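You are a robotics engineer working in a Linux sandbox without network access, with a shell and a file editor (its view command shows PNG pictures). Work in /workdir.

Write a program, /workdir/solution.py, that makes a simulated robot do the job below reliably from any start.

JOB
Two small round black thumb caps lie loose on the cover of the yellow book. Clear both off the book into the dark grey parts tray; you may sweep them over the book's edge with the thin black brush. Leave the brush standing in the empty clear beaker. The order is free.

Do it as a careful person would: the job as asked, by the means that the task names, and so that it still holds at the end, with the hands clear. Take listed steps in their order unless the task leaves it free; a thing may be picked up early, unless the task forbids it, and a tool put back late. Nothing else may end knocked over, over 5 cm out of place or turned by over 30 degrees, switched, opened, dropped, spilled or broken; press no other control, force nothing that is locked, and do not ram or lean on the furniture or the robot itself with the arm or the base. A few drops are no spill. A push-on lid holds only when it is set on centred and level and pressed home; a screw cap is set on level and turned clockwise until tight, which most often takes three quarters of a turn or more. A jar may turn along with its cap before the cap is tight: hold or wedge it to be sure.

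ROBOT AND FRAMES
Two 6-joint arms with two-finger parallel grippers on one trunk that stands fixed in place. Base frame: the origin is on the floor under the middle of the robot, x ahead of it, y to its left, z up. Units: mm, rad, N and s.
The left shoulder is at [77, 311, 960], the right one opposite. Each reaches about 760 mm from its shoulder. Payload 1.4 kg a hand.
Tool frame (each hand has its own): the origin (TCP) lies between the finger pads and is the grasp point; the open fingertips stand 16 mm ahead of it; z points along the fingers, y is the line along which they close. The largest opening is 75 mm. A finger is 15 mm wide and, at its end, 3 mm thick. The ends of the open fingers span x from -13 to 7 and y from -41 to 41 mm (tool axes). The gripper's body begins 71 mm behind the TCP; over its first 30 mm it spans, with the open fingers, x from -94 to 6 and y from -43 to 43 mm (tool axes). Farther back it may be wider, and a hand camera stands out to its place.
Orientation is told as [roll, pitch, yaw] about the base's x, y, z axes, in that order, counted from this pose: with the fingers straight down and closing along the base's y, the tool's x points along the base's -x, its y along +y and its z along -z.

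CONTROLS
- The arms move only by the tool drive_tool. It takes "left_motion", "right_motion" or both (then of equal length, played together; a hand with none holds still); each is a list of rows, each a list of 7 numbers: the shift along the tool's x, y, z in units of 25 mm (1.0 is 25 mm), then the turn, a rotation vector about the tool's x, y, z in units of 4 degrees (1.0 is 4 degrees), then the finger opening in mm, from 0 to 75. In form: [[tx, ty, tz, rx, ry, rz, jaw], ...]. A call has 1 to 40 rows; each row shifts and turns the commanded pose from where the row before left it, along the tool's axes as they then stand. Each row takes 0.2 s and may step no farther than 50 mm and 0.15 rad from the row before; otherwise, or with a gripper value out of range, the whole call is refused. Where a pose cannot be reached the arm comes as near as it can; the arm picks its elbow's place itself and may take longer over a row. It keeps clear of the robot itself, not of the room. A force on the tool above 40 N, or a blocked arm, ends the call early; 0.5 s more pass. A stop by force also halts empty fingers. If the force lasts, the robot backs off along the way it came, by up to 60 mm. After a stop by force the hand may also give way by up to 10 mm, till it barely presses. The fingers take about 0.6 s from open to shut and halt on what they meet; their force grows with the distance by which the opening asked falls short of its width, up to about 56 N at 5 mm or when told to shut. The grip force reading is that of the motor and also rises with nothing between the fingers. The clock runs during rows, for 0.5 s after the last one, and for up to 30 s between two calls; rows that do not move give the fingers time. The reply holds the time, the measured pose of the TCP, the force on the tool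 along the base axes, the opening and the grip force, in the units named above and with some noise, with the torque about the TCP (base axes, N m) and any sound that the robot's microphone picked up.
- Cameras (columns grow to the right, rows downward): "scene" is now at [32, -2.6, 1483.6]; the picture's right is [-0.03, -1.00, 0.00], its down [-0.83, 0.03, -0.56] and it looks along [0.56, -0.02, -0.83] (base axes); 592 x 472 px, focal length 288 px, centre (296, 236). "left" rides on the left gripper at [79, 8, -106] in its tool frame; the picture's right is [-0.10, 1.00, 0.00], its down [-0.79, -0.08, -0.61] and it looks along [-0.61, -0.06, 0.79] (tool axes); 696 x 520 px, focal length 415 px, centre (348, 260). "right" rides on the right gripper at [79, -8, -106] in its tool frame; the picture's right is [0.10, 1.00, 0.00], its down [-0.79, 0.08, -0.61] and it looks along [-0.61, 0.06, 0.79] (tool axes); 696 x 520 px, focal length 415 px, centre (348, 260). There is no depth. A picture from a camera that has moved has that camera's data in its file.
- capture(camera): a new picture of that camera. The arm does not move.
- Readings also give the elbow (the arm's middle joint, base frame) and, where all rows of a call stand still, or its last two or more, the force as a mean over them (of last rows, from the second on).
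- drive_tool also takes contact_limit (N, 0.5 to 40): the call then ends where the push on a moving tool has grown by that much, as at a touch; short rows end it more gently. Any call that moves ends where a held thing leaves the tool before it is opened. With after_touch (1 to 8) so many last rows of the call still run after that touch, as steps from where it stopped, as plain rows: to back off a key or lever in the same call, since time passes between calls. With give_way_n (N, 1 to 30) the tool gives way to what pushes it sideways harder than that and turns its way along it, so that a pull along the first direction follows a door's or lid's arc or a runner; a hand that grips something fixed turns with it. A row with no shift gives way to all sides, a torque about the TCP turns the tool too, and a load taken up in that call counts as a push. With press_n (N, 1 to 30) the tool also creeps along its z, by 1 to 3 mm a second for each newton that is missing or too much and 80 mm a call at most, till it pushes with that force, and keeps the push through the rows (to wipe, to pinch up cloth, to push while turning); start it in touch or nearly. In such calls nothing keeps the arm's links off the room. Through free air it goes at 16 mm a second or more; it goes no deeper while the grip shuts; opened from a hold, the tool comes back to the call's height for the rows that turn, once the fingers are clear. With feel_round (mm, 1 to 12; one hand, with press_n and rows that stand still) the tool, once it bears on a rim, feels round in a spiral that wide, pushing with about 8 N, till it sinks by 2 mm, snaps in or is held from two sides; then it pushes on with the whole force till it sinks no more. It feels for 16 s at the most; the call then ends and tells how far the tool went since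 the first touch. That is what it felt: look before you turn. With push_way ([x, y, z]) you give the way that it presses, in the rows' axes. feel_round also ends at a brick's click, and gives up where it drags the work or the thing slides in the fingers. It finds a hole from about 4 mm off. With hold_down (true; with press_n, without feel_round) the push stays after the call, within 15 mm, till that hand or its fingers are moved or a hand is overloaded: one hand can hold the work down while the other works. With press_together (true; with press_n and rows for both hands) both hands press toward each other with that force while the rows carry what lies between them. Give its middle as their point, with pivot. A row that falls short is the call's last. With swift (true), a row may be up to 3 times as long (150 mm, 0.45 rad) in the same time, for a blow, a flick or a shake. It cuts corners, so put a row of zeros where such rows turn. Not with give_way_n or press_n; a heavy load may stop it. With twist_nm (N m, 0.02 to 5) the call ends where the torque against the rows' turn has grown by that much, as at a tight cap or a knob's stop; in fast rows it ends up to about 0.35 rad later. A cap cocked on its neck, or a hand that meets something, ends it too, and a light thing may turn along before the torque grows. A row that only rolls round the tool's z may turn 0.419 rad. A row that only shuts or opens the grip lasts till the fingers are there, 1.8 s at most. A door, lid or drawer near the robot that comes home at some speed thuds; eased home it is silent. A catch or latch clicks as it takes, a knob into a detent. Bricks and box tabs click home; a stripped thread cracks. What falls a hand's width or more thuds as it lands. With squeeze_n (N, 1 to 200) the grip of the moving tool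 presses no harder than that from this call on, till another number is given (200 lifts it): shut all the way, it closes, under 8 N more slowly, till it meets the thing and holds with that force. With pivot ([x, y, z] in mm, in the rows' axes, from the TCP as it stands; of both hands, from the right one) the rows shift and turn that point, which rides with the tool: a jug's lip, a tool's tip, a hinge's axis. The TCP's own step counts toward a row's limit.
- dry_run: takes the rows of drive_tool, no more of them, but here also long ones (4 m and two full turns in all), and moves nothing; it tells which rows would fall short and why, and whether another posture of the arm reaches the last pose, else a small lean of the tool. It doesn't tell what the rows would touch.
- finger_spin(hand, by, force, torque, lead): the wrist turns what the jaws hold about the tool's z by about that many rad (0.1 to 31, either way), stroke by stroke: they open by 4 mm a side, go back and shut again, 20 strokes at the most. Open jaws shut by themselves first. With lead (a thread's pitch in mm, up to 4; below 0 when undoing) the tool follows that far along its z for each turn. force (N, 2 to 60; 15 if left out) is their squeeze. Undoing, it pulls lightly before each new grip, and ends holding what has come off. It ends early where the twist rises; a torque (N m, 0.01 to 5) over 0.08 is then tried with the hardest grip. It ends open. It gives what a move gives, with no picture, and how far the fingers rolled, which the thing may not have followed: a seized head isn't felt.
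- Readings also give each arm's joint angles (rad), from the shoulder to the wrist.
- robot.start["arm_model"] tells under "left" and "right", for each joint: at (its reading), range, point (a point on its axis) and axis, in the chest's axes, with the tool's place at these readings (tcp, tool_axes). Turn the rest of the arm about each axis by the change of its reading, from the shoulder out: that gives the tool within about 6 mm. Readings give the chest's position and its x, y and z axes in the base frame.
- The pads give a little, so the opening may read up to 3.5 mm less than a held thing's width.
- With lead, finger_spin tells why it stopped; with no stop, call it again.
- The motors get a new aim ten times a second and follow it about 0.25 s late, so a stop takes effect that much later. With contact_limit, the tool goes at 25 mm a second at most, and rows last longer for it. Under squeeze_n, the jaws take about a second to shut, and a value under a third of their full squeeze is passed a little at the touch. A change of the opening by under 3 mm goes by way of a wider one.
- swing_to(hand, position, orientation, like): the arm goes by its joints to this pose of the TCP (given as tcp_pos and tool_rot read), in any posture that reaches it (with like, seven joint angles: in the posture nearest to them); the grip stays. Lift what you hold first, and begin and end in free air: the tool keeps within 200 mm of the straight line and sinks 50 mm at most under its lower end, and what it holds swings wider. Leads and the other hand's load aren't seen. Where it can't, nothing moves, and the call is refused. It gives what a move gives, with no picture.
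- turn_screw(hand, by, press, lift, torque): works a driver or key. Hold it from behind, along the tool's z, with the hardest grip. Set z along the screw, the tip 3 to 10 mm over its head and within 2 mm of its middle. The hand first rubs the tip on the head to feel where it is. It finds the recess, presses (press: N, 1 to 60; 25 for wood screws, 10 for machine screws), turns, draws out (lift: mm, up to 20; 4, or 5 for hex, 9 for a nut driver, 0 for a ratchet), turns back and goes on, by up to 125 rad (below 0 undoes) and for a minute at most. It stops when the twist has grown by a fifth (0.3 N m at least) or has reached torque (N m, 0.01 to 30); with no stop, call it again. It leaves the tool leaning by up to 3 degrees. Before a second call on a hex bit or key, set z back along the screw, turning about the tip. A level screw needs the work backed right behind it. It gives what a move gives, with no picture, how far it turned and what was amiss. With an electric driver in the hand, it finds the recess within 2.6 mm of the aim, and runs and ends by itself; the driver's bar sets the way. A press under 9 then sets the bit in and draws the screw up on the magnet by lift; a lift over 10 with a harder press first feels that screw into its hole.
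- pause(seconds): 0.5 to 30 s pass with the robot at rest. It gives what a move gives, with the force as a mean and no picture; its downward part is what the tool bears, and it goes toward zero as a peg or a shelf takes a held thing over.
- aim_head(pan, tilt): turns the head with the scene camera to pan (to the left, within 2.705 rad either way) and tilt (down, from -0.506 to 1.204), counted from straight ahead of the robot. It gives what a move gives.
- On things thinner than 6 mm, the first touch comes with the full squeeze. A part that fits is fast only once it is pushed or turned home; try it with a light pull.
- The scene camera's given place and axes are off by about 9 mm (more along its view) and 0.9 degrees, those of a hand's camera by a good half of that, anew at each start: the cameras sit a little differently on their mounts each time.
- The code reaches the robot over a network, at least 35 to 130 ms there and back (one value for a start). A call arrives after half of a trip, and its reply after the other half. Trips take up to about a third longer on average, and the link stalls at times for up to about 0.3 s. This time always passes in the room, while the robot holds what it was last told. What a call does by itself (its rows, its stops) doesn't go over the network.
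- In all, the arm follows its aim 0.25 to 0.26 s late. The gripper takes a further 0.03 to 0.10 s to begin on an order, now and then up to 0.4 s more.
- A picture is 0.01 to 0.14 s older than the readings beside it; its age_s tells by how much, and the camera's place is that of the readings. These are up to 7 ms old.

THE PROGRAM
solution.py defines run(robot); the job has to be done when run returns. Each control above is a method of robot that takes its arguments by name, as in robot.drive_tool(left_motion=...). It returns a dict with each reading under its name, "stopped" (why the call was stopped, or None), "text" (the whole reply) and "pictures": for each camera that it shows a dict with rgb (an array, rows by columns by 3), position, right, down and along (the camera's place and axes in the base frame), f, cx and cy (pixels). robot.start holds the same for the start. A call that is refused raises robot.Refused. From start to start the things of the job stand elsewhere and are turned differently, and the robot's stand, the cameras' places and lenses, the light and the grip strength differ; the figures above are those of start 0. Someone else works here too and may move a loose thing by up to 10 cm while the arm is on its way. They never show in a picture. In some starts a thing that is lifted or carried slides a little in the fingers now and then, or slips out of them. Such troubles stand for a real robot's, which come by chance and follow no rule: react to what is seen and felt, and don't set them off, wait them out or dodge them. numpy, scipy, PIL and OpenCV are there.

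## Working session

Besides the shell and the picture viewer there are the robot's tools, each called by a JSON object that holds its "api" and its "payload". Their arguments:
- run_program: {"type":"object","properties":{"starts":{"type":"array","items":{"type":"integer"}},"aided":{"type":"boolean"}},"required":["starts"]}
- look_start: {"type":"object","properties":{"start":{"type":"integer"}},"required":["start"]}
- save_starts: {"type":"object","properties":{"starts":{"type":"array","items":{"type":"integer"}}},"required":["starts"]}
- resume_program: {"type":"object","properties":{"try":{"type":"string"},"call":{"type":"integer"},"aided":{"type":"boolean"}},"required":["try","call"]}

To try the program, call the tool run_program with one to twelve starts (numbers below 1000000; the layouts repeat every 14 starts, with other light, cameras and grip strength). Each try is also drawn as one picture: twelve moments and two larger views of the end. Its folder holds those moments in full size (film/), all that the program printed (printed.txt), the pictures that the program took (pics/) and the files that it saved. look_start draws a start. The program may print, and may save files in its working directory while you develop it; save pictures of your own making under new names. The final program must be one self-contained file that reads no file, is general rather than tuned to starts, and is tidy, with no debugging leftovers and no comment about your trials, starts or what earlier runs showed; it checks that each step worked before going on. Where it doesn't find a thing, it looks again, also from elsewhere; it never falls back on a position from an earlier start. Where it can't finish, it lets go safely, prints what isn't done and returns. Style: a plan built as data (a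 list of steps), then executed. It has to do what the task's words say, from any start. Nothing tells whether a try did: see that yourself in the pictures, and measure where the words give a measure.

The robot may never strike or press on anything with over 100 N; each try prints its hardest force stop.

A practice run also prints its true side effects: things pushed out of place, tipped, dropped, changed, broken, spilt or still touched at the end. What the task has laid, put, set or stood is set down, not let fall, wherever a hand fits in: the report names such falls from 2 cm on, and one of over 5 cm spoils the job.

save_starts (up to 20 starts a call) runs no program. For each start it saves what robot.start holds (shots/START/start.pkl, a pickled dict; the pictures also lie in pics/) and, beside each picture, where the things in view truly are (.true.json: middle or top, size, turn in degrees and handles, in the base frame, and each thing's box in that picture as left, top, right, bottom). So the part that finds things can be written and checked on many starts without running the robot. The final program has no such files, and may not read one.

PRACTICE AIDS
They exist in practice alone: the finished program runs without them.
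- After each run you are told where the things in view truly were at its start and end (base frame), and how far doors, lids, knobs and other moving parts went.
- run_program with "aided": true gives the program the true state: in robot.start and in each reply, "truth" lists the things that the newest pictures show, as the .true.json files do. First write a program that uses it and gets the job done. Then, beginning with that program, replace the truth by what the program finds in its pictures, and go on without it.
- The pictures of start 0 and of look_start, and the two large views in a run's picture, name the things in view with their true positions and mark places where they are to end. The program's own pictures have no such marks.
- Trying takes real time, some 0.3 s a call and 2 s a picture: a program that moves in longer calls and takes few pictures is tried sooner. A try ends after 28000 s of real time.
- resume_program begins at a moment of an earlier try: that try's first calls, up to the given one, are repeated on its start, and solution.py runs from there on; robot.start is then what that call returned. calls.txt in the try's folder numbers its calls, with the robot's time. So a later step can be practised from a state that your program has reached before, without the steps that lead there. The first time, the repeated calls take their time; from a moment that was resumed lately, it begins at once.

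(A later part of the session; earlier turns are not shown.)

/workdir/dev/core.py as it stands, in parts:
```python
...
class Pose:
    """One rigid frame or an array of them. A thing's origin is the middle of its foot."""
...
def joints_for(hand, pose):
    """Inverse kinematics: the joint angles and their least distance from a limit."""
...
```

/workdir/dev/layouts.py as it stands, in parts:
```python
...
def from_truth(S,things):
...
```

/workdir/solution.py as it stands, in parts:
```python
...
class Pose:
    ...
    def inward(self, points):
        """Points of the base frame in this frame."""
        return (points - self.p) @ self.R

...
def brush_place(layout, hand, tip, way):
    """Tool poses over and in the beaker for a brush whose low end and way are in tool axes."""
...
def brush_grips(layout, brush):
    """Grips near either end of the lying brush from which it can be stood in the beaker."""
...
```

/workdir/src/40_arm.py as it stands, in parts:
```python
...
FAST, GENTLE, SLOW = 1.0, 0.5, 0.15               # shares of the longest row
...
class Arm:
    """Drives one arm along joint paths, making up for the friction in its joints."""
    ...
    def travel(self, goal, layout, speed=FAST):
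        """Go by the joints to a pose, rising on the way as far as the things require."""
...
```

```bash
cd /workdir && cat src/30_plan.py
```

```text
# ---------------------------------------------------------------- free space

# A finger in tool axes: x, z and the thickness there.
FINGER = np.array([(6, 16, 3), (-5, 16, 3), (7, 8, 5), (-13, 8, 5), (7, 0, 6), (-20, 0, 6),
                   (7, -10, 10), (-30, -10, 10), (7, -20, 14), (-39, -20, 14), (7, -32, 21),
                   (-52, -32, 21), (7, -45, 29), (-30, -45, 29), (-72, -42, 29), (-94, -49, 29),
                   (7, -66, 29), (-94, -66, 29)], float)
HAND_BODY = np.vstack([
    np.column_stack(grid([-94, -60, -27, 7], [-47, -16, 16, 47], [-60, -85])),
    np.column_stack(grid([-74, -44, -14], [-28, 28], [-120, -160, -200])),
    np.column_stack(grid([5, 25, 45, 65], [0], [-111, -121])),
    np.column_stack(grid([-11, 11], [-19, 0, 19], [-11, 11])) @ turn(Y, 38 * DEG) + [85, 0, -114],
])


def finger_points(opening):
    x, z, thickness = FINGER.T
    return np.vstack([np.column_stack([x, side * (opening / 2 + depth * thickness), z])
                      for side, depth in product((-1, 1), (0, 1))])


def outside_rectangle(pose, size, points):
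    """Level distance of points from a thing's outline, negative within it."""
    excess = np.abs(pose.inward(points)[..., :2]) - np.array(size[:2]) / 2
    return np.linalg.norm(np.maximum(excess, 0), axis=-1) + np.minimum(excess.max(axis=-1), 0)


def outside_circle(pose, radius, points):
    return np.linalg.norm((points - pose.p)[..., :2], axis=-1) - radius


@dataclass
class Layout:
    """Where the things were last seen; None for what was not."""
    notebook: Pose = None
    book: Pose = None
    tray: Pose = None
    beaker: Pose = None
    brush: Pose = None
    caps: list = field(default_factory=list)

    def clearance(self, points):
        """The least distance of each set of points from the table and the things."""
        solids = [(outside_circle(cap, CAP_RADIUS, points), cap.p[2] + CAP_HEIGHT)
                  for cap in self.caps]
        for pose, size in ((self.notebook, NOTEBOOK), (self.book, BOOK), (self.brush, BRUSH)):
            if pose is not None:
                solids.append((outside_rectangle(pose, size, points), pose.p[2] + size[2]))
        if self.tray is not None:
            edge = outside_rectangle(self.tray, TRAY, points)
            solids.append((np.maximum(edge, -edge - TRAY_WALL), self.tray.p[2] + TRAY[2]))
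        if self.beaker is not None:
            solids.append((outside_circle(self.beaker, BEAKER_RADIUS + 3, points),
                           self.beaker.p[2] + BEAKER_HEIGHT))
        least = points[..., 2] - TABLE_Z
        for aside, top in solids:
            above = points[..., 2] - top
            least = np.minimum(least, np.hypot(np.maximum(aside, 0), np.maximum(above, 0))
                               + np.minimum(np.maximum(aside, above), 0))
        return least.min(axis=-1)

    def crowding(self, tool, opening, floor=-np.inf):
        """A cost for a hand near the things; its fingers may come down to the floor height."""
        fingers = tool.outward(finger_points(opening))
        fingers[..., 2] = np.maximum(fingers[..., 2], floor + 10)
        return (tightness(self.clearance(fingers), 1, 10)
                + tightness(self.clearance(tool.outward(HAND_BODY)), 5, 25))


def tightness(gap, least, ample):
    return np.where(gap >= least, 4 * (np.maximum(ample - gap, 0) / (ample - least)) ** 2, np.inf)


def cheapest(cost, dearer_cost, count=600):
    """Add a dearer cost to the most promising candidates; give the best one's index and cost."""
    short = np.argsort(cost)[:count]
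    total = cost[short] + dearer_cost(short)
    return short[np.argmin(total)], total.min()


# ---------------------------------------------------------------- grips and places

CAP_OPENING, CAP_RELEASE = 44.0, 30.0
CAP_TIP_HEIGHT = 7.0          # fingertips over the cap's foot: they take its top disc
BRUSH_OPENING = 36.0
BRUSH_HOLD = 50.0             # from the brush's middle to the fingers
STANDOFF = 50.0


@dataclass
class Grip:
    """A way to take a thing: the hand, its pose and what speaks against it."""
    hand: str
    tool: Pose
    cost: float


def fingertips_at(point, axes):
    """Tool poses whose fingertips stand on a point, their pads above it."""
    ends = axes @ FINGER[:2, [0, 2, 1]].T * 1.0
    ends = axes @ np.array([[6.0, -5.0], [0.0, 0.0], [16.0, 16.0]])
    pad = axes @ np.array([0.0, 0.0, 11.0])
    pad[..., 2] = ends[..., 2, :].min(axis=-1)
    return Pose(point - pad, axes)


def cap_place(layout, hand, held, taken_tilt):
    """The best tool pose to set a cap down in the tray; held is its foot in tool axes."""
    tray = layout.tray
    along, across = grid(np.arange(-32, 33, 8.0), np.arange(-16, 17, 8.0))
    spots = tray.outward(np.column_stack([along, across, np.full_like(along, TRAY_FLOOR)]))
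    room = -outside_rectangle(tray, TRAY, spots) - TRAY_WALL
    for cap in layout.caps:
        room = np.minimum(room, outside_circle(cap, CAP_RADIUS, spots))
    spot_cost = tightness(room - CAP_RADIUS, 3, 16)
    if not any(outside_rectangle(tray, TRAY, cap.p) < 0 for cap in layout.caps):
        far = unit((tray.p - shoulder(hand)) * [1, 1, 0])
        spot_cost = spot_cost + np.maximum(16 - (spots - tray.p) @ far, 0) / 12
    spot, swing, lean = grid(np.arange(len(spots)), np.arange(-60, 61, 10) * DEG,
                             np.arange(-12, 13, 4) * DEG)
    axes = tool_axes(bearing(tray.p - shoulder(hand)) + swing, taken_tilt + lean)
    foot = spots[spot] + np.outer(CAP_RADIUS * np.abs(np.sin(lean)), Z)
    tool = Pose(foot - axes @ held, axes)
    cost = (spot_cost[spot] + strain(hand, tool, tool + STANDOFF * Z)
            + swing ** 2 + (lean / (8 * DEG)) ** 2)
    best, total = cheapest(cost, lambda i: layout.crowding(tool[i], CAP_RELEASE, tray.p[2]))
    return tool[best], total


def cap_grip(layout, cap):
    """The best grip on a cap that also lets the same hand set it down in the tray."""
    grips = []
    swing = np.arange(-70, 71, 10) * DEG
    for hand, tilt in product(SIDE, np.arange(12, 57, 4) * DEG):
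        axes = tool_axes(bearing(cap.p - shoulder(hand)) + swing, np.full_like(swing, tilt))
        tool = fingertips_at(cap.p + CAP_TIP_HEIGHT * Z, axes)
        cost = (strain(hand, tool, tool + STANDOFF * Z) + swing ** 2 + tilt ** 2
                + layout.crowding(tool, CAP_OPENING, cap.p[2]))
        if np.isfinite(cost.min()):
            best = tool[np.argmin(cost)]
            place_cost = cap_place(layout, hand, best.inward(cap.p), tilt)[1]
            grips.append(Grip(hand, best, cost.min() + place_cost))
    return min(grips, key=lambda grip: grip.cost, default=None)


def brush_place(layout, hand, tip, way):
    """Tool poses over and in the beaker for a brush whose low end and way are in tool axes."""
    lean, towards, spin = grid(np.array([4, 10, 16, 22]) * DEG, np.arange(0, 360, 30) * DEG,
                               np.arange(0, 360, 10) * DEG)
    slant = turn(turn(Z, towards) @ X, lean)
    axes = slant @ turn(Z, spin) @ turn(Y, np.pi - np.arctan2(way[0], way[2]))
    down = axes @ way
    depth = BEAKER_HEIGHT - BEAKER_FLOOR
    inside = Pose(layout.beaker.p + BEAKER_FLOOR * Z + depth / 2 * (down / -down[:, 2:] + Z)
                  - axes @ tip, axes)
    over = Pose(layout.beaker.p + (BEAKER_HEIGHT + 25) * Z - axes @ tip, axes)
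    cost = strain(hand, inside, over) + (lean / (14 * DEG)) ** 2
    best, total = cheapest(cost, lambda i: layout.crowding(inside[i], BRUSH_OPENING), 150)
    return over[best], inside[best], total


def brush_grips(layout, brush):
    """Grips near either end of the lying brush from which it can be stood in the beaker."""
    grips = []
    for hand, end, facing, tilt in product(SIDE, (-1, 1), (-1, 1), np.arange(-15, 46, 5) * DEG):
        way = -end * brush.R[:, 0]
        tool = fingertips_at(brush.p - BRUSH_HOLD * way, tool_axes(bearing(facing * way), tilt))
        cost = strain(hand, tool, tool + STANDOFF * Z)
        if np.isfinite(cost):
            cost = cost + layout.crowding(tool, BRUSH_OPENING, TABLE_Z)
        if np.isfinite(cost):
            tip = tool.inward(brush.p + BRUSH[0] / 2 * way + 3 * Z)
            g=Grip(hand, tool, cost + brush_place(layout, hand, tip, way @ tool.R)[2]); g.info=(end,facing,round(tilt/DEG),round(float(cost),1))
            grips.append(g)
    return sorted(grips, key=lambda grip: grip.cost)
```

```bash
cd /workdir && cat src/40_arm.py dev/aided_main.py dev/layouts.py
```

```text
# ---------------------------------------------------------------- moving an arm

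STICTION = np.array([3, 14, 5, 5, 4, 5]) * 1e-3   # how far each joint trails its command
FAST, GENTLE, SLOW = 1.0, 0.5, 0.15               # shares of the longest row
ROW_SHIFT, ROW_TURN = 30.0, 0.09


def line(start, end, count=12):
    """Poses on the straight way from one pose to another."""
    share = np.linspace(0, 1, count)
    twist = Rotation.from_matrix(start.R.T @ end.R).as_rotvec()
    return Pose(start.p + np.outer(share, end.p - start.p), start.R @ turn(twist, share))


class Arm:
    """Drives one arm along joint paths, making up for the friction in its joints."""

    def __init__(self, robot, hand):
        self.robot, self.hand, self.reading = robot, hand, robot.start
        self.opening = 75.0
        self.load = np.empty((0, 3))      # points of the held thing in tool axes
        self.restart()

    def restart(self):
        self.command, self.lead, self.trim = self.pose, np.zeros(6), np.zeros(6)

    @property
    def pose(self):
        angles = self.reading[f"{self.hand}_tool_rot"]
        return Pose(np.array(self.reading[f"{self.hand}_tcp_pos"]),
                    Rotation.from_euler("xyz", angles).as_matrix() @ turn(Y, np.pi))

    @property
    def joints(self):
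        return np.delete(self.reading[f"{self.hand}_joint angles"], 2)

    @property
    def width(self):
        return self.reading[f"{self.hand}_width"]

    def drive(self, poses, **options):
        rows = []
        for pose in poses:
            step = self.command.inverse() @ pose
            twist = Rotation.from_matrix(step.R).as_rotvec()
            rows.append(np.r_[step.p / 25, twist / (4 * DEG), self.opening].tolist())
            self.command = pose
        for first in range(0, len(rows), 40):
            options[f"{self.hand}_motion"] = rows[first:first + 40]
            self.reading = self.robot.drive_tool(**options)
            if self.reading["stopped"]:
                self.restart()
                raise Setback(f"the {self.hand} arm was stopped: {self.reading['stopped']}")

    def set_fingers(self, opening, **options):
        self.opening = opening
        self.drive([self.command] * 2, **options)

    def follow(self, path, speed):
        """Run through joint angles, easing in and out and leading each joint by its stiction."""
        leads = [self.lead]
        for change in np.diff(path, axis=0):
            leads.append(np.clip(leads[-1] + 3 * change, -STICTION, STICTION))
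        self.lead = leads[-1]
        aims = path + leads + self.trim
        aims[0] = joints_for(self.hand, self.command)[0]
        poses = tool_pose(self.hand, aims)
        steps = poses[:-1].inverse() @ poses[1:]
        effort = np.r_[0, np.cumsum(np.maximum(
            np.linalg.norm(steps.p, axis=1) / ROW_SHIFT,
            Rotation.from_matrix(steps.R).magnitude() / ROW_TURN))]
        share = np.linspace(0, 1, int(effort[-1] / speed) + 2)[1:]
        stops = effort[-1] * np.r_[share ** 2 * (3 - 2 * share), 1]
        rows = tool_pose(self.hand, np.column_stack([np.interp(stops, effort, a) for a in aims.T]))
        self.drive([rows[i] for i in range(len(stops))])

    def slide(self, goal, speed=GENTLE):
        """Move the tool in a straight line."""
        path, margin = joints_for(self.hand, line(self.pose, goal))
        if margin[1:].min() < -0.1:
            raise Setback(f"the {self.hand} arm cannot reach")
        self.follow(path, speed)

    def settle(self, goal, tolerance=1.5):
        """Move straight to a pose in free air, and correct until the readings agree with it."""
        self.slide(goal, SLOW)
        for _ in range(4):
            if np.linalg.norm(self.pose.p - goal.p) < tolerance:
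                break
            miss = joints_for(self.hand, goal)[0] - joints_for(self.hand, self.pose)[0]
            self.trim = np.clip(self.trim + 0.6 * miss, -0.04, 0.04)
            self.slide(goal, SLOW)

    def travel(self, goal, layout, speed=FAST):
        """Go by the joints to a pose, rising on the way as far as the things require."""
        points = np.vstack([finger_points(self.width), HAND_BODY, self.load])
        start = self.pose
        gap = min(30, *(layout.clearance(end.outward(points)) - 2 for end in (start, goal)))
        for rises in sorted(product((0, 30, 60, 100, 150, 200), repeat=2), key=sum):
            up, up_margin = joints_for(self.hand, line(start, start + rises[0] * Z))
            down, down_margin = joints_for(self.hand, line(goal + rises[1] * Z, goal))
            path = np.vstack([up, np.linspace(up[-1], down[0], 40), down])
            if (min(up_margin.min(), down_margin.min()) > -0.1
                    and layout.clearance(tool_pose(self.hand, path).outward(points)).min() >= gap):
                return self.follow(path, speed)
        raise Setback(f"the {self.hand} arm finds no free way")


def viewpoint(layout, hand, target, distance, tilt, heading=None):
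    """A tool pose whose camera has the target just beyond the fingertips."""
    radial = bearing(target - shoulder(hand))
    swing, lean = grid(np.arange(-90, 91, 10) * DEG, np.arange(-20, 51, 5) * DEG)
    axes = tool_axes((radial if heading is None else heading) + swing, tilt + lean)
    tool = Pose(target - axes @ (np.array([79, 0, -106]) + distance * turn(Y, -22 * DEG) @ Z), axes)
    cost = strain(hand, tool) + swing ** 2 + 4 * lean ** 2
    hand_points = np.vstack([finger_points(75), HAND_BODY])
    best, total = cheapest(
        cost, lambda i: tightness(layout.clearance(tool[i].outward(hand_points)), 20, 50))
    if not np.isfinite(total):
        raise Setback(f"the {hand} hand finds no place to look from")
    return tool[best]


import sys,pickle; sys.path.insert(0,'/workdir/dev')
import layouts
np.set_printoptions(precision=1,suppress=True,linewidth=170)
class NS: pass
S=NS(); S.__dict__.update(globals())
def run(robot):
    log=[]
    try: go(robot,log)
    finally: pickle.dump(log,open('log.pkl','wb'))
    print('\n'*1500)
def go(robot,log):
    A={h:Arm(robot,h) for h in SIDE}
    park={h:Pose(np.array([280.,450*SIDE[h],1000]),tool_axes(0,.3)) for h in SIDE}
    def shot(tag,cam):
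        c=robot.capture(camera=cam)
        log.append(dict(tag=tag,cam=cam,arms={h:(a.pose.p,a.pose.R,a.width) for h,a in A.items()},pic=c['pictures'][cam],truth=c['truth']))
        return layouts.from_truth(S,c['truth'])
    def tr(name): return [(t['centre'],t['yaw'],t['tilt'],t['foot_top_z']) for t in log[-1]['truth'] if t['name']==name]
    L=layouts.from_truth(S,robot.start['truth'])
    for h,a in A.items(): a.travel(park[h],L); shot('park',h)
    robot.aim_head(pan=0,tilt=.9); L=shot('head','scene')
    robot.aim_head(pan=-.1,tilt=.45); L=shot('head2','scene')
    for k in range(4):
        todo=[c for c in L.caps if outside_rectangle(L.tray,TRAY,c.p)>0]
        if not todo: break
        c=min(todo,key=lambda c:c.p[0]); L.caps=[x for x in L.caps if x is not c]
        g=cap_grip(L,c); a=A[g.hand]; h=g.hand
        try:
            a.opening=75
            a.travel(viewpoint(L,h,(c.p+L.tray.p)/2,260,20*DEG),L); L2=shot('stack',h)
            a.opening=CAP_OPENING
            a.travel(g.tool+STANDOFF*Z,L); L2=shot('cap_above',h)
            c2=min(L2.caps,key=lambda x:np.linalg.norm(x.p-c.p))
            if np.linalg.norm(c2.p-c.p)>3: raise Setback('moved %s %s'%(c.p,c2.p))
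            a.settle(g.tool+20*Z,3); print('err',a.pose.p-g.tool.p); shot('cap_near',h)
            t=a.reading['time_s']; a.settle(g.tool); print('err',a.pose.p-g.tool.p,a.reading['time_s']-t); shot('cap_at',h)
            a.set_fingers(0,squeeze_n=25); print('width',a.width,a.reading[h+'_finger_force'])
            held=a.pose.inward(c.p)*[1,0,1]
            a.slide(g.tool+15*Z,SLOW); L2=shot('cap_lift',h); print(a.width,tr('thumb cap')); L.tray=L2.tray
            tool,cost=cap_place(L,h,held,np.arccos(-g.tool.R[2,2]))
            a.load=held[None]+np.array([[12,0,0],[-12,0,0],[0,12,0],[0,-12,0]])@g.tool.R
            a.travel(tool+38*Z,L,GENTLE); shot('tray_above',h); print(a.width,tr('thumb cap'),a.pose.outward(held))
            a.settle(tool+8*Z,3); a.slide(tool+-3*Z,SLOW); shot('tray_at',h); print('down',a.pose.p-tool.p,tr('thumb cap'))
            a.set_fingers(CAP_RELEASE); a.load=np.empty((0,3))
            a.slide(tool+STANDOFF*Z); L=shot('tray_after',h); print(tr('thumb cap'))
        except Setback as e:
            print('SETBACK',e); a.load=np.empty((0,3)); a.slide(a.pose+30*Z)
        a.opening=75; a.travel(park[h],L); L=shot('head','scene')
    a=A['right']; h='right'
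    for k in range(3):
      try:
        a.opening=75
        a.travel(viewpoint(L,h,L.beaker.p+50*Z,280,20*DEG),L); L=shot('beaker',h)
        b=L.brush; L.brush=None
        g=brush_grips(L,b)[0]; print(g.info,g.cost); end,facing,tilt,_=g.info
        a.travel(viewpoint(L,h,b.p,260,10*DEG,bearing(-end*facing*b.R[:,0])),L); shot('brush',h)
        a.opening=BRUSH_OPENING
        a.travel(g.tool+STANDOFF*Z,L); L2=shot('brush_above',h)
        if np.linalg.norm(L2.brush.p-b.p)>3: raise Setback('moved %s %s'%(b.p,L2.brush.p))
        a.settle(g.tool+14*Z,2)
        for d in (-5,-9): a.slide(g.tool+d*Z,SLOW); print('touch',d,a.pose.p-g.tool.p,a.reading[h+'_force'])
        shot('brush_at',h)
        a.set_fingers(0,squeeze_n=200); print('width',a.width,a.reading[h+'_finger_force'],a.pose.p-g.tool.p)
        way=-end*b.R[:,0]; tip=g.tool.inward(b.p+69*way+3*Z); way=way@g.tool.R
        def rep(tag):
            d=a.pose.R@way; print(tag,a.width,'pred',a.pose.outward(tip-69*way),'tilt %.0f'%(np.arcsin(-d[2])/DEG),tr('antistatic brush'),tr('lab beaker'))
        a.load=tip-np.outer(np.arange(0,139,23),way)
        a.slide(g.tool+30*Z,SLOW); shot('brush_lift',h); rep('lift')
        over,inside,cost=brush_place(L,h,tip,way); print('place',cost,joints_for(h,inside)[0],inside.R[:,2],inside.R@way)
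        o=A['left']
        side=inside.R[:,1]*np.sign(inside.R[:,1]@(L.beaker.p-shoulder('left')))
        o.travel(viewpoint(L,'left',L.beaker.p+30*Z,360,35*DEG,bearing(side)),L); shot('watch0','left')
        a.travel(over,L,GENTLE); a.settle(over,3); shot('over',h); rep('over'); shot('watch_over','left'); shot('head_over','scene')
        a.settle(inside+12*Z,3); a.slide(inside,SLOW); shot('inside',h); rep('inside'); shot('watch_in','left')
        a.set_fingers(BRUSH_OPENING); a.load=np.empty((0,3))
        a.slide(inside+(55*Z-30*inside.R[:,2])); shot('watch_after','left'); rep('after')
        a.opening=75
        a.travel(park[h],replace(L,beaker=L.beaker+45*Z)); o.travel(park['left'],L); shot('head','scene')
        break
      except Setback as e:
        print('SETBACK',e); a.load=np.empty((0,3)); a.slide(a.pose+30*Z); a.opening=75; a.travel(park[h],L); A['left'].travel(park['left'],L); L=shot('head','scene')
import json,numpy as np
def from_truth(S,things):
    L=S.Layout()
    for t in things:
        n=t['name']
        if n=='grey parts tray':
            p=np.array([*t['top'][:2],763.]); L.tray=S.Pose(p,S.turn(S.Z,t['yaw']*S.DEG))
            L.book=S.Pose(p+[-46,98,0],S.turn(S.Z,12*S.DEG)); L.notebook=S.Pose(p+[-30,74,-13],S.turn(S.Z,np.pi/2))
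        if n=='beaker': L.beaker=S.Pose(np.array([*t['top'][:2],750.]))
        if 'foot_top_z' not in t: continue
        P=S.Pose(np.array([*t['centre'][:2],t['foot_top_z'][0]]),S.turn(S.Z,t['yaw']*S.DEG))
        if n=='thumb cap': L.caps.append(S.Pose(P.p))
        if n=='antistatic brush': L.brush=P
        if n=='lab beaker': L.beaker=S.Pose(P.p+2*P.R[:,0])
    return L
def start(S,s): return from_truth(S,json.load(open(f'/workdir/shots/{s}/pics/000_scene.true.json'))['things'])
```

```bash
cd /workdir && cat src/10_head.py src/20_kin.py; cat dev/over.py dev/truepose.py dev/mont.py
```

```text
"""Put both thumb caps into the parts tray and stand the brush in the beaker.

The head camera finds the things roughly. Before each grip and each release the
hand's own camera measures the target again, so that the arm's errors cancel.
Lengths are in mm and angles in rad, in the base frame unless noted.
"""
from dataclasses import dataclass, field, replace
from itertools import product

import cv2
import numpy as np
from scipy.spatial.transform import Rotation

X, Y, Z = np.eye(3)
DEG = np.pi / 180

# The things: sizes as length, width and height.
TABLE_Z = 750.0
NOTEBOOK = (210.0, 155.0, 13.0)
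BOOK = (178.0, 112.0, 22.0)
TRAY = (110.0, 80.0, 16.0)
TRAY_WALL, TRAY_FLOOR = 2.0, 1.5
CAP_RADIUS, CAP_HEIGHT = 12.5, 18.0
BRUSH = (138.0, 14.0, 17.0)
BEAKER_RADIUS, BEAKER_HEIGHT, BEAKER_FLOOR = 35.5, 95.0, 4.0
STACK_Z = TABLE_Z + NOTEBOOK[2]


class Setback(Exception):
    """A step did not work out; the job is looked at again and retried."""


# ---------------------------------------------------------------- geometry

def turn(axis, angle):
    """Rotation matrices about a unit axis; axis and angle may be arrays."""
    return Rotation.from_rotvec(np.asarray(angle, float)[..., None] * axis).as_matrix()


def tool_axes(heading, tilt):
    """Tool axes with a level closing line, the fingers tilted towards the heading."""
    return turn(Z, heading) @ turn(Y, np.pi - np.asarray(tilt))


def unit(vector):
    return vector / np.linalg.norm(vector, axis=-1, keepdims=True)


def bearing(vector):
    return np.arctan2(vector[..., 1], vector[..., 0])


def grid(*ranges):
    """All combinations of the given values, one array for each range."""
    return [a.ravel() for a in np.meshgrid(*ranges, indexing="ij")]


@dataclass
class Pose:
    """One rigid frame or an array of them. A thing's origin is the middle of its foot."""
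    p: np.ndarray
    R: np.ndarray = field(default_factory=lambda: np.eye(3))

    def __matmul__(self, other):
        return Pose(self.p + (self.R @ other.p[..., None])[..., 0], self.R @ other.R)

    def __add__(self, shift):
        return Pose(self.p + shift, self.R)

    def __getitem__(self, index):
        return Pose(self.p[index], self.R[index])

    def inverse(self):
        back = np.swapaxes(self.R, -1, -2)
        return Pose(-(back @ self.p[..., None])[..., 0], back)

    def outward(self, points):
        """Points of this frame in the base frame."""
        return points @ np.swapaxes(self.R, -1, -2) + self.p[..., None, :]

    def inward(self, points):
        """Points of the base frame in this frame."""
        return (points - self.p) @ self.R

    def levelled(self):
        return Pose(self.p, turn(Z, bearing(self.R[:, 0])))


# ---------------------------------------------------------------- kinematics

SIDE = {"left": 1, "right": -1}
UPPER_ARM, FOREARM, FOREARM_BEND = 264.0, np.hypot(245, 60), np.arctan2(60, 245)
SHOULDER_OFFSET, WRIST_LINK = 20.0, 74.0
WRIST_TO_TCP = np.array([44.0, 0.0, 166.3])
JOINT_LOW = np.array([-2.58, -1.53, FOREARM_BEND + 0.15, -1.53, 0.2, -2.05])
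JOINT_HIGH = np.array([3.01, 2.05, 3.05, 1.53, np.pi - 0.2, 2.05])


def shoulder(hand):
    return np.array([60.0, 300.0 * SIDE[hand], 960.0])


def tool_pose(hand, joints):
    """Forward kinematics for one or many sets of six joint angles."""
    swing, lift, elbow, pitch, yaw, roll = np.moveaxis(joints, -1, 0)
    side = SIDE[hand]
    plane = turn(Z, -side * swing)
    fore = lift + elbow - np.pi / 2
    link = plane @ turn(Y, fore + pitch)
    axes = link @ turn(Z, side * (yaw - np.pi / 2)) @ turn(X, -side * roll) @ turn(Y, np.pi / 2)
    wrist = (shoulder(hand) + SHOULDER_OFFSET * plane @ X + UPPER_ARM * plane @ turn(Y, lift) @ Z
             + FOREARM * plane @ turn(Y, fore - FOREARM_BEND) @ X + WRIST_LINK * link @ X)
    return Pose(wrist + axes @ WRIST_TO_TCP, axes)


def joints_for(hand, pose):
    """Inverse kinematics: the joint angles and their least distance from a limit."""
    side = SIDE[hand]
    wrist = pose.p - pose.R @ WRIST_TO_TCP - shoulder(hand)
    azimuth = bearing(wrist)
    local = turn(Z, -azimuth) @ pose.R
    yaw = np.arcsin(np.clip(local[..., 1, 2], -1, 1))
    slope = np.arctan2(-local[..., 2, 2], local[..., 0, 2])
    roll = np.arctan2(local[..., 1, 0], local[..., 1, 1])
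    out = np.hypot(wrist[..., 0], wrist[..., 1]) - SHOULDER_OFFSET - WRIST_LINK * np.cos(slope)
    up = wrist[..., 2] + WRIST_LINK * np.sin(slope)
    bend = np.arccos(np.clip((out ** 2 + up ** 2 - UPPER_ARM ** 2 - FOREARM ** 2)
                             / (2 * UPPER_ARM * FOREARM), -1, 1))
    lift = np.arctan2(out, up) - np.arctan2(FOREARM * np.sin(bend),
                                            UPPER_ARM + FOREARM * np.cos(bend))
    elbow = bend + FOREARM_BEND
    joints = np.stack([-side * azimuth, lift, elbow, slope - lift - elbow + np.pi / 2,
                       np.pi / 2 + side * yaw, -side * roll], axis=-1)
    return joints, np.minimum(joints - JOINT_LOW, JOINT_HIGH - joints).min(axis=-1)


def strain(hand, *poses):
    """A cost that grows near the joints' limits and is infinite beyond them."""
    margin = np.min([joints_for(hand, pose)[1] for pose in poses], axis=0)
    return np.where(margin > 0.02, (np.maximum(0.35 - margin, 0) / 0.15) ** 2, np.inf)


from truepose import *
from mont import *
import cv2
def rz(d): return Rot.from_euler('z',d,degrees=True).as_matrix()
def rrect(a,b,r,z):
    out=[]
    for k,(sx,sy) in enumerate(((1,1),(-1,1),(-1,-1),(1,-1))):
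        t=np.linspace(k*np.pi/2,(k+1)*np.pi/2,6); out.append(np.c_[sx*(a/2-r)+r*np.cos(t),sy*(b/2-r)+r*np.sin(t),np.full(6,z)])
    return np.vstack(out)
def curves(truth):
    C=[]
    for t in truth:
        n=t['name']
        if n not in('thumb cap','paperback','parts tray','lab beaker','antistatic brush','notebook'): continue
        c=np.array([*t['centre'][:2],0]); z0,z1=t['foot_top_z']; R=rz(t['yaw'])
        L={'thumb cap':[circ(12.5,z0),circ(9,z1)],'paperback':[rrect(178,112,.1,z1)],'parts tray':[rrect(110,80,8,z1)],'lab beaker':[circ(35.5,z1)+[2,0,0],circ(33,z0)+[2,0,0]],
           'antistatic brush':[rrect(138,11,3,z0+3)],'notebook':[rrect(155,210,1,z1)]}[n]
        C+=[P@R.T+c for P in L]
    return C
def draw(pic,C,c=None,R=None,col=(0,255,255),im=None):
    if c is None: c,R=cam(pic)
    im=pic['rgb'].copy() if im is None else im
    for P in C:
        if (((P-c)@R)[:,2]<10).any(): continue
        cv2.polylines(im,[np.round((proj(P,c,R,pic)-.5)*16).astype(np.int32)],True,col,1,cv2.LINE_AA,4)
    return im
if __name__=='__main__':
    ims=[]
    for s in (0,7,10):
        L=pickle.load(open(f'runs/004_start{s}/log.pkl','rb'))
        T={(t['name'],str(t.get('centre'))):t for l in L for t in l['truth']}.values()
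        for i in (2,5,17): ims.append(draw(L[i]['pic'],curves(T))[::-1,::-1])
    mont(ims,'pics/m.png',3,.9)
import pickle, numpy as np
from lib0 import *
from scipy.optimize import least_squares
def circ(r,z,n=48):
    a=np.arange(n)*2*np.pi/n; return np.c_[r*np.cos(a),r*np.sin(a),np.full(n,z)]
def box(a,b,z0,z1,r=0):
    return np.vstack([circ(r,z,16)+[sx*(a/2-r),sy*(b/2-r),0] for sx in(-1,1) for sy in(-1,1) for z in(z0,z1)])
def model(t,truth):
    n=t['name']
    if 'box' not in t or 'size' not in t: return None
    c=np.array([*t['centre'][:2],0]); z0,z1=t['foot_top_z']; yaw=t['yaw']
    if n=='thumb cap' and t['tilt']<3: P=np.vstack([circ(12.5,z0),circ(9,z1-.7)])
    elif n=='paperback': P=box(178,112,z0,z1); yaw=t['yaw']; 
    elif n=='parts tray': P=box(110,80,z0,z1,8)
    elif n=='lab beaker':
        c=c-2*np.array([np.cos(np.radians(yaw)),np.sin(np.radians(yaw)),0])*-1; P=np.vstack([circ(33,z0),circ(35.5,z1)])
    elif n=='antistatic brush' and t['tilt']<3: P=np.vstack([box(138,11,z0,z0+5,3),box(34,12,z0,z1,2)+[50,0,0]])
    else: return None
    return P@Rot.from_euler('z',yaw,degrees=True).as_matrix().T+c
def cam(pic): return np.array(pic['position']),np.array([pic['right'],pic['down'],pic['along']]).T
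def proj(P,c,R,pic):
    Q=(P-c)@R; return Q[:,:2]/Q[:,2:]*pic['f']+[pic['cx'],pic['cy']]
def resid(l,c,R,names=None,verbose=False):
    pic=l['pic'];H,W=pic['rgb'].shape[:2];out=[]
    for t in l['truth']:
        if names and t['name'] not in names: continue
        P=model(t,l['truth'])
        if P is None: continue
        u=proj(P,c,R,pic); b=np.r_[u.min(0),u.max(0)]; tb=np.array(t['box'])
        ok=(tb>1)&(tb<np.array([W,H,W,H])-2)
        if not ok.all(): continue
        if verbose: print('   ',t['name'],b-tb)
        out+=list((b-tb)[ok])
    return np.array(out)
def fit(l,names=None):
    c,R=cam(l['pic'])
    f=lambda x:resid(l,c+x[:3],Rot.from_rotvec(x[3:]/57.3).as_matrix()@R,names)
    if len(f(np.zeros(6)))<12: return None
    s=least_squares(f,np.zeros(6),loss='soft_l1')
    return c+s.x[:3],Rot.from_rotvec(s.x[3:]/57.3).as_matrix()@R,s
if __name__=='__main__':
    L=pickle.load(open('runs/004_start0/log.pkl','rb'))
    for l in L[:5]:
        c,R,s=fit(l,['thumb cap','parts tray','lab beaker','antistatic brush']); print(l['cam'],s.x); resid(l,c,R,verbose=True)
    print([t for t in L[3]['truth'] if t['name']=='paperback'])
import numpy as np, cv2
def mont(ims,path,cols=3,scale=1.0,gamma=0.7,labels=None):
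    out=[]
    for i,im in enumerate(ims):
        im=np.ascontiguousarray(im)
        if im.ndim==2: im=np.dstack([im]*3)
        im=(255*(im/255.)**gamma).astype(np.uint8)
        if scale!=1: im=cv2.resize(im,None,fx=scale,fy=scale,interpolation=cv2.INTER_AREA if scale<1 else cv2.INTER_CUBIC)
        if labels: cv2.putText(im,str(labels[i]),(4,16),0,.5,(0,255,0),1)
        out.append(im)
    H=max(i.shape[0] for i in out);W=max(i.shape[1] for i in out)
    rows=-(-len(out)//cols); M=np.zeros((rows*H,cols*W,3),np.uint8)
    for i,im in enumerate(out): M[i//cols*H:i//cols*H+im.shape[0],i%cols*W:i%cols*W+im.shape[1]]=im
    cv2.imwrite(path,M[...,::-1])
```

```bash
cd /workdir && ls runs/008_start0 runs/008_start0/film; cut -c1-220 runs/008_start0/calls.txt | tail -50; grep -v '^$' runs/008_start0/printed.txt | cut -c1-300 | tail -30
```

```text
runs/008_start0:
calls.txt
film
film.png
log.pkl
pics
printed.txt
solution.py

runs/008_start0/film:
00_0s.png
01_14s.png
02_39s.png
03_60s.png
04_86s.png
05_111s.png
06_162s.png
07_223s.png
08_286s.png
09_354s.png
10_477s.png
11_550s.png
97 222.8 s drive_tool
98 226.8 s drive_tool
99 235.6 s drive_tool
100 244.2 s drive_tool
101 252.8 s drive_tool
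102 260.6 s drive_tool
103 269.2 s drive_tool
104 277.9 s drive_tool
105 286.5 s drive_tool
106 293.7 s drive_tool
107 302.3 s drive_tool
108 310.9 s drive_tool
109 319.5 s drive_tool
110 327.5 s drive_tool
111 327.5 s capture
112 327.6 s capture
113 327.8 s capture
114 336.4 s drive_tool
115 344.9 s drive_tool
116 353.5 s drive_tool
117 361.7 s drive_tool
118 370.4 s drive_tool
119 378.9 s drive_tool
120 387.6 s drive_tool
121 393.4 s drive_tool
122 402.0 s drive_tool
123 410.6 s drive_tool
124 419.3 s drive_tool
125 425.9 s drive_tool
126 434.5 s drive_tool
127 443.2 s drive_tool
128 451.8 s drive_tool
129 459.4 s drive_tool
130 468.1 s drive_tool
131 476.8 s drive_tool
132 485.3 s drive_tool
133 493.5 s drive_tool
134 502.1 s drive_tool
135 510.7 s drive_tool
136 519.3 s drive_tool
137 527.7 s drive_tool
138 527.8 s capture
139 527.9 s capture
140 529.1 s drive_tool
141 537.7 s drive_tool
142 539.9 s drive_tool
143 540.1 s capture
144 544.8 s drive_tool
145 549.6 s drive_tool
146 549.7 s capture
err [ 0.4  0.8 19.7]
err [-0.5 -0.1 -0.1] 1.8999999999999986
SETBACK the left arm was stopped: stopped in row 1 (left hand): the held thing left the tool; the commanded pose is now the measured one
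err [-1.3 -0.7 19.3]
err [ 0.   1.4 -0.2] 1.8999999999999986
width 23.8 21.7
23.8 [([644.0, 138.0, 804.0], -133.0, 2, [795.0, 814.0]), ([689.0, 104.0, 794.0], 140.0, 0, [785.0, 803.0])]
23.8 [([675.0, 24.0, 808.0], -121.0, 2, [798.0, 817.0]), ([689.0, 104.0, 794.0], 140.0, 0, [785.0, 803.0])] [[672.9  19.2 799.7]]
down [ 1.7 -0.3  0.7] [([676.0, 23.0, 774.0], -121.0, 2, [765.0, 784.0]), ([689.0, 104.0, 794.0], 140.0, 0, [785.0, 803.0])]
[([676.0, 22.0, 773.0], -121.0, 0, [764.0, 782.0]), ([689.0, 104.0, 794.0], 140.0, 0, [785.0, 803.0])]
err [-0.9 -0.  17.9]
err [0.3 0.8 0.5] 1.7999999999999972
width 23.4 21.6
23.4 [([676.0, 22.0, 773.0], -121.0, 0, [764.0, 782.0]), ([688.0, 107.0, 801.0], 139.0, 1, [791.0, 810.0])]
23.4 [([676.0, 22.0, 773.0], -121.0, 0, [764.0, 782.0]), ([651.0, 40.0, 809.0], 153.0, 4, [799.0, 819.0])] [[647.7  35.  800.3]]
down [-0.5 -0.5 -0.6] [([676.0, 22.0, 773.0], -121.0, 0, [764.0, 782.0]), ([651.0, 39.0, 774.0], 153.0, 2, [764.0, 783.0])]
[([676.0, 22.0, 773.0], -121.0, 0, [764.0, 782.0]), ([651.0, 39.0, 773.0], 153.0, 0, [764.0, 782.0])]
(-1, -1, 0, 0.2) 0.27472209109076784
touch -5 [-1.1 -1.3  1. ] [-2.5, -0.9, 3.5]
touch -9 [-1.2 -0.2  0.7] [-3.2, -1.9, 5.4]
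width 9.0 56.1 [3.7 3.  0.8]
lift 9.0 pred [[ 534.  -116.2  783.2]] tilt 0 [([537.0, -114.0, 787.0], -60.0, 0, [778.0, 795.0])] [([711.0, -120.0, 797.0], -128.0, 0, [750.0, 845.0])]
place 0.08163265306122448 [ 0.5  1.2  1.  -0.6  2.6  0.1] [ 0.9 -0.5 -0.1] [-0.1 -0.  -1. ]
over 9.0 pred [[631.7  -1.8 812.1]] tilt 43 [([628.0, -4.0, 811.0], -108.0, 59, [759.0, 864.0])] [([711.0, -120.0, 797.0], -128.0, 0, [750.0, 845.0])]
inside 9.0 pred [[ 627.7 -146.2  758.4]] tilt 38 [([604.0, -147.0, 778.0], -131.0, 49, [749.0, 808.0])] [([711.0, -120.0, 797.0], -128.0, 0, [750.0, 845.0])]
after 36.0 pred [[593.9 -91.5 782.6]] tilt 41 [([616.0, -148.0, 758.0], -140.0, 0, [750.0, 767.0])] [([711.0, -120.0, 797.0], -128.0, 0, [750.0, 845.0])]
```

View /workdir/runs/008_start0/film.png

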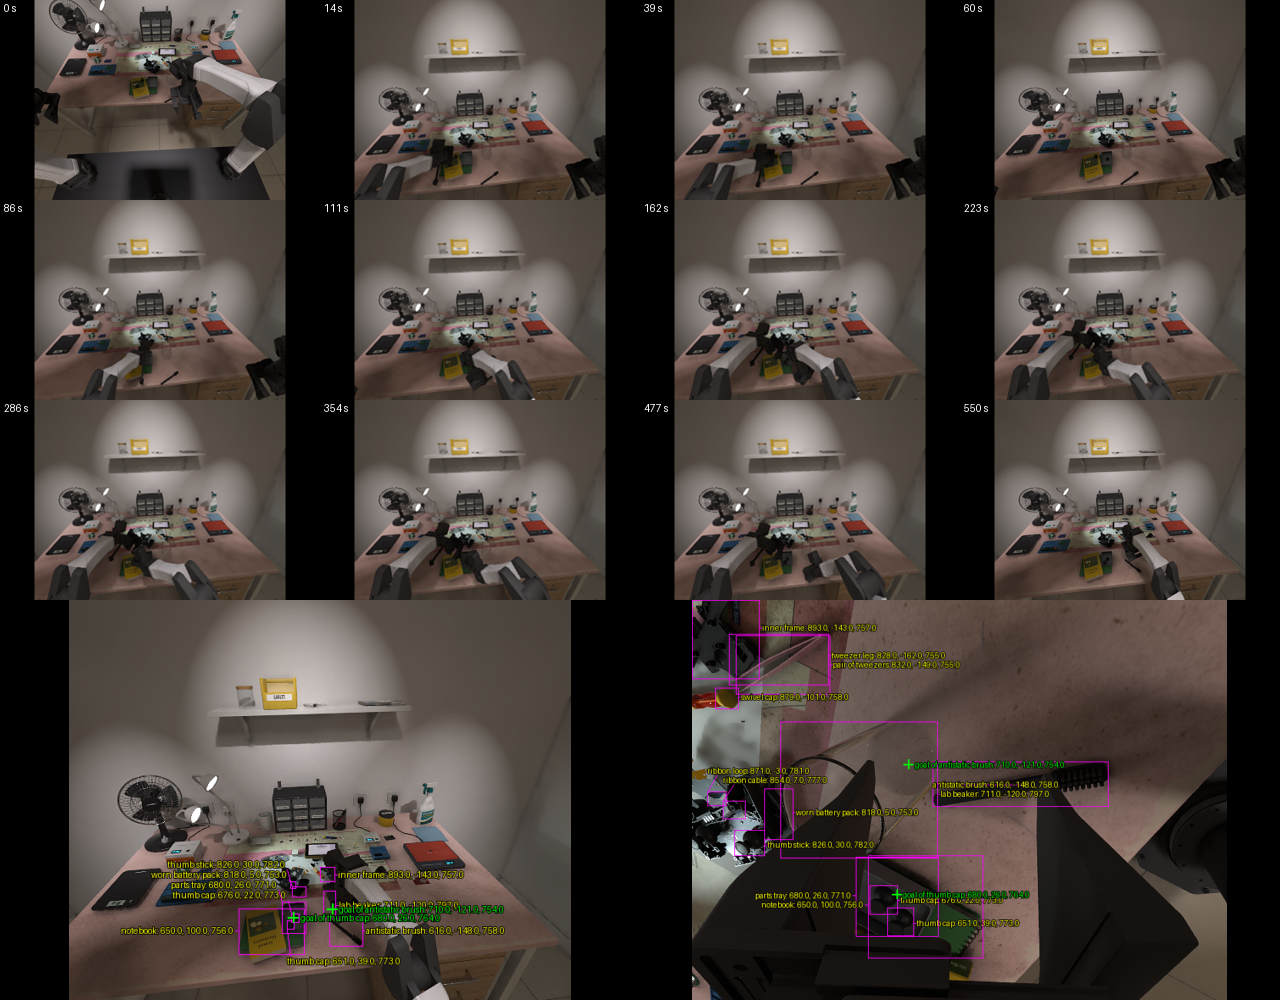

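```bash
cd /workdir && ./py -c "
import pickle,numpy as np
from core import *
np.set_printoptions(precision=2,suppress=True,linewidth=170)
for s in (0,4):
  L=pickle.load(open(f'runs/008_start{s}/log.pkl','rb'))
  for l in L:
    if l['tag'] in ('brush_lift','watch0','over','inside','watch_after'):
        for h,(p,R,w) in l['arms'].items(): print(s,l['tag'],h,p,R[:,2],joints_for(h,Pose(p,R)))
"; sed -n 85,99p runs/008_start0/calls.txt
```

```text
0 brush_lift left [ 280.   450.8 1003.7] [ 0.31  0.01 -0.95] (array([-0.61, -0.12,  1.84,  1.16,  1.41, -0.59]), np.float64(0.36547016683317834))
0 brush_lift right [511.3 -71.7 796.3] [ 0.  0. -1.] (array([ 0.55,  1.12,  0.84,  1.18,  1.57, -1.49]), np.float64(0.3536156265398347))
0 watch0 left [611.   78.3 911.5] [ 0.38 -0.58 -0.72] (array([ 0.29,  0.93,  0.88,  0.7 ,  1.11, -0.55]), np.float64(0.48583290031509585))
0 watch0 right [511.3 -71.7 796.3] [ 0.  0. -1.] (array([ 0.55,  1.12,  0.84,  1.18,  1.57, -1.49]), np.float64(0.3536156265398347))
0 over left [611.   78.3 911.5] [ 0.38 -0.58 -0.72] (array([ 0.29,  0.93,  0.88,  0.7 ,  1.11, -0.55]), np.float64(0.48583290031509585))
0 over right [633.7  30.3 852.6] [ 0.85  0.17 -0.5 ] (array([ 0.64,  1.08,  1.06,  0.01,  1.95, -0.44]), np.float64(0.665393639588946))
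0 inside left [611.   78.3 911.5] [ 0.38 -0.58 -0.72] (array([ 0.29,  0.93,  0.88,  0.7 ,  1.11, -0.55]), np.float64(0.48583290031509585))
0 inside right [ 625.8 -108.9  794.1] [ 0.91  0.08 -0.4 ] (array([ 0.46,  0.98,  1.68, -0.65,  1.92, -0.69]), np.float64(0.8763828007843759))
0 watch_after left [611.   78.3 911.5] [ 0.38 -0.58 -0.72] (array([ 0.29,  0.93,  0.88,  0.7 ,  1.11, -0.55]), np.float64(0.48583290031509585))
0 watch_after right [592.6 -56.9 821. ] [ 0.88  0.16 -0.45] (array([ 0.56,  0.86,  1.71, -0.5 ,  1.92, -0.57]), np.float64(1.0262355097354539))
4 brush_lift left [ 280.7  449.9 1002.6] [ 0.3   0.01 -0.95] (array([-0.61, -0.12,  1.83,  1.17,  1.4 , -0.59]), np.float64(0.3625218998258666))
4 brush_lift right [481.3 -71.6 792.2] [-0.    0.09 -1.  ] (array([ 0.54,  1.05,  0.99,  1.06,  1.5 , -0.92]), np.float64(0.46702568159791413))
4 watch0 left [594.6  76.4 898.3] [ 0.31 -0.66 -0.68] (array([ 0.28,  0.87,  1.04,  0.61,  0.98, -0.65]), np.float64(0.6532526647918314))
4 watch0 right [481.3 -71.6 792.2] [-0.    0.09 -1.  ] (array([ 0.54,  1.05,  0.99,  1.06,  1.5 , -0.92]), np.float64(0.46702568159791413))
4 over left [594.6  76.4 898.3] [ 0.31 -0.66 -0.68] (array([ 0.28,  0.87,  1.04,  0.61,  0.98, -0.65]), np.float64(0.6532526647918314))
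4 over right [590.4 -13.  846.9] [ 0.74  0.36 -0.56] (array([ 0.54,  0.81,  1.54, -0.18,  1.65, -0.39]), np.float64(1.146530348391832))
85 137.3 s drive_tool
86 146.1 s drive_tool
87 152.1 s drive_tool
88 153.2 s drive_tool
89 161.8 s drive_tool
90 170.4 s drive_tool
91 179.0 s drive_tool
92 187.6 s drive_tool
93 196.2 s drive_tool
94 197.0 s drive_tool
95 205.7 s drive_tool
96 214.3 s drive_tool
97 222.8 s drive_tool
98 226.8 s drive_tool
99 235.6 s drive_tool
```

```bash
cd /workdir && sed -n 70,88p runs/008_start0/calls.txt; ls runs/008_start0/pics | head -80 | tr '\n' ' '
```

```text
70 106.3 s capture
71 108.9 s drive_tool
72 110.6 s drive_tool
73 111.8 s drive_tool
74 112.9 s drive_tool
75 115.3 s drive_tool
76 116.9 s drive_tool
77 117.0 s capture
78 118.3 s drive_tool
79 121.5 s drive_tool
80 121.6 s capture
81 125.8 s drive_tool
82 125.9 s capture
83 127.9 s drive_tool
84 128.7 s drive_tool
85 137.3 s drive_tool
86 146.1 s drive_tool
87 152.1 s drive_tool
88 153.2 s drive_tool
000_left.json 000_left.png 000_right.json 000_right.png 000_scene.json 000_scene.png 002_left.json 002_left.png 004_right.json 004_right.png 007_scene.json 007_scene.png 009_scene.json 009_scene.png 011_left.json 011_left.png 014_left.json 014_left.png 016_left.json 016_left.png 018_left.json 018_left.png 024_scene.json 024_scene.png 026_left.json 026_left.png 029_left.json 029_left.png 031_left.json 031_left.png 034_left.json 034_left.png 037_left.json 037_left.png 040_left.json 040_left.png 043_left.json 043_left.png 047_left.json 047_left.png 050_scene.json 050_scene.png 052_left.json 052_left.png 055_left.json 055_left.png 057_left.json 057_left.png 059_left.json 059_left.png 063_left.json 063_left.png 065_left.json 065_left.png 071_left.json 071_left.png 075_left.json 075_left.png 078_scene.json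 078_scene.png 080_right.json 080_right.png 083_right.json 083_right.png 085_right.json 085_right.png 094_right.json 094_right.png 097_right.json 097_right.png 100_left.json 100_left.png 142_right.json 142_right.png 143_left.json 143_left.png 144_scene.json 144_scene.png 176_right.json 176_right.png 
```

```bash
cd /workdir && head -3 runs/008_start0/calls.txt; awk '{printf "%s:%s:%s ", $1,$2,substr($4,1,3)}' runs/008_start0/calls.txt; echo; ./py -c "
import pickle
L=pickle.load(open(f'runs/008_start0/log.pkl','rb')); print([l['tag'] for l in L])"; ls runs/008_start0/pics | grep png | tr '\n' ' '
```

```text
1 1.6 s drive_tool
2 1.7 s capture
3 4.9 s drive_tool
1:1.6:dri 2:1.7:cap 3:4.9:dri 4:5.0:cap 5:6.1:aim 6:6.2:cap 7:7.6:aim 8:7.7:cap 9:12.4:dri 10:12.6:cap 11:14.4:dri 12:14.5:cap 13:17.5:dri 14:17.6:cap 15:19.4:dri 16:19.5:cap 17:21.4:dri 18:22.9:dri 19:27.3:dri 20:27.3:cap 21:32.1:dri 22:32.2:cap 23:34.0:dri 24:34.1:cap 25:37.1:dri 26:37.2:cap 27:39.0:dri 28:39.1:cap 29:41.1:dri 30:43.5:dri 31:43.6:cap 32:46.8:dri 33:47.0:cap 34:49.4:dri 35:50.8:dri 36:50.8:cap 37:52.9:dri 38:54.7:dri 39:54.8:cap 40:60.4:dri 41:60.5:cap 42:65.4:dri 43:65.4:cap 44:67.1:dri 45:67.2:cap 46:69.7:dri 47:69.7:cap 48:71.5:dri 49:71.6:cap 50:73.9:dri 51:76.3:dri 52:76.3:cap 53:78.6:dri 54:78.7:cap 55:81.1:dri 56:82.9:dri 57:84.1:dri 58:86.1:dri 59:86.2:cap 60:87.9:dri 61:89.7:dri 62:89.8:cap 63:95.0:dri 64:95.1:cap 65:99.3:dri 66:99.4:cap 67:103.7:dri 68:103.8:cap 69:106.2:dri 70:106.3:cap 71:108.9:dri 72:110.6:dri 73:111.8:dri 74:112.9:dri 75:115.3:dri 76:116.9:dri 77:117.0:cap 78:118.3:dri 79:121.5:dri 80:121.6:cap 81:125.8:dri 82:125.9:cap 83:127.9:dri 84:128.7:dri 85:137.3:dri 86:146.1:dri 87:152.1:dri 88:153.2:dri 89:161.8:dri 90:170.4:dri 91:179.0:dri 92:187.6:dri 93:196.2:dri 94:197.0:dri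 95:205.7:dri 96:214.3:dri 97:222.8:dri 98:226.8:dri 99:235.6:dri 100:244.2:dri 101:252.8:dri 102:260.6:dri 103:269.2:dri 104:277.9:dri 105:286.5:dri 106:293.7:dri 107:302.3:dri 108:310.9:dri 109:319.5:dri 110:327.5:dri 111:327.5:cap 112:327.6:cap 113:327.8:cap 114:336.4:dri 115:344.9:dri 116:353.5:dri 117:361.7:dri 118:370.4:dri 119:378.9:dri 120:387.6:dri 121:393.4:dri 122:402.0:dri 123:410.6:dri 124:419.3:dri 125:425.9:dri 126:434.5:dri 127:443.2:dri 128:451.8:dri 129:459.4:dri 130:468.1:dri 131:476.8:dri 132:485.3:dri 133:493.5:dri 134:502.1:dri 135:510.7:dri 136:519.3:dri 137:527.7:dri 138:527.8:cap 139:527.9:cap 140:529.1:dri 141:537.7:dri 142:539.9:dri 143:540.1:cap 144:544.8:dri 145:549.6:dri 146:549.7:cap 
['park', 'park', 'head', 'head2', 'stack', 'cap_above', 'cap_near', 'cap_at', 'head', 'stack', 'cap_above', 'cap_near', 'cap_at', 'cap_lift', 'tray_above', 'tray_at', 'tray_after', 'head', 'stack', 'cap_above', 'cap_near', 'cap_at', 'cap_lift', 'tray_above', 'tray_at', 'tray_after', 'head', 'beaker', 'brush', 'brush_above', 'brush_at', 'brush_lift', 'watch0', 'over', 'watch_over', 'head_over', 'inside', 'watch_in', 'watch_after', 'head']
000_left.png 000_right.png 000_scene.png 002_left.png 004_right.png 007_scene.png 009_scene.png 011_left.png 014_left.png 016_left.png 018_left.png 024_scene.png 026_left.png 029_left.png 031_left.png 034_left.png 037_left.png 040_left.png 043_left.png 047_left.png 050_scene.png 052_left.png 055_left.png 057_left.png 059_left.png 063_left.png 065_left.png 071_left.png 075_left.png 078_scene.png 080_right.png 083_right.png 085_right.png 094_right.png 097_right.png 100_left.png 142_right.png 143_left.png 144_scene.png 176_right.png 177_left.png 182_left.png 185_scene.png 
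```

```bash
cd /workdir && cat > dev/probe1.py <<'EOF'


import sys,pickle; sys.path.insert(0,'/workdir/dev')
import layouts
np.set_printoptions(precision=2,suppress=True,linewidth=170)
class NS: pass
S=NS(); S.__dict__.update(globals())
def run(robot):
    log=pickle.load(open('/workdir/runs/008_start0/log.pkl','rb'))
    L=layouts.from_truth(S,[l for l in log if l['tag']=='head'][-2]['truth'])
    b=L.brush; L.brush=None
    g=brush_grips(L,b)[0]; end,facing,tilt,_=g.info
    way=-end*b.R[:,0]; tip=g.tool.inward(b.p+69*way+3*Z); way=way@g.tool.R
    h='right'; a=Arm(robot,h); a.opening=0
    a.load=tip-np.outer(np.arange(0,139,23),way)
    over,inside,cost=brush_place(L,h,tip,way)
    print(over.p,joints_for(h,over))
    real=robot.drive_tool
    class R:
        def drive_tool(self,**k):
            print('DRY',robot.dry_run(**k)['text'])
            r=real(**k); print(len(k['right_motion']),r['stopped'],r['text']); return r
    a.robot=R()
    a.travel(over,L,GENTLE)
EOF
sed -i 's/self.robot, self.hand, self.reading = robot, hand, robot.start/self.robot, self.hand, self.reading = robot, hand, robot.pause(seconds=0.5)/' src/40_arm.py
cat src/[1-4]*.py dev/probe1.py > solution.py
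```

```text
(no output)
```

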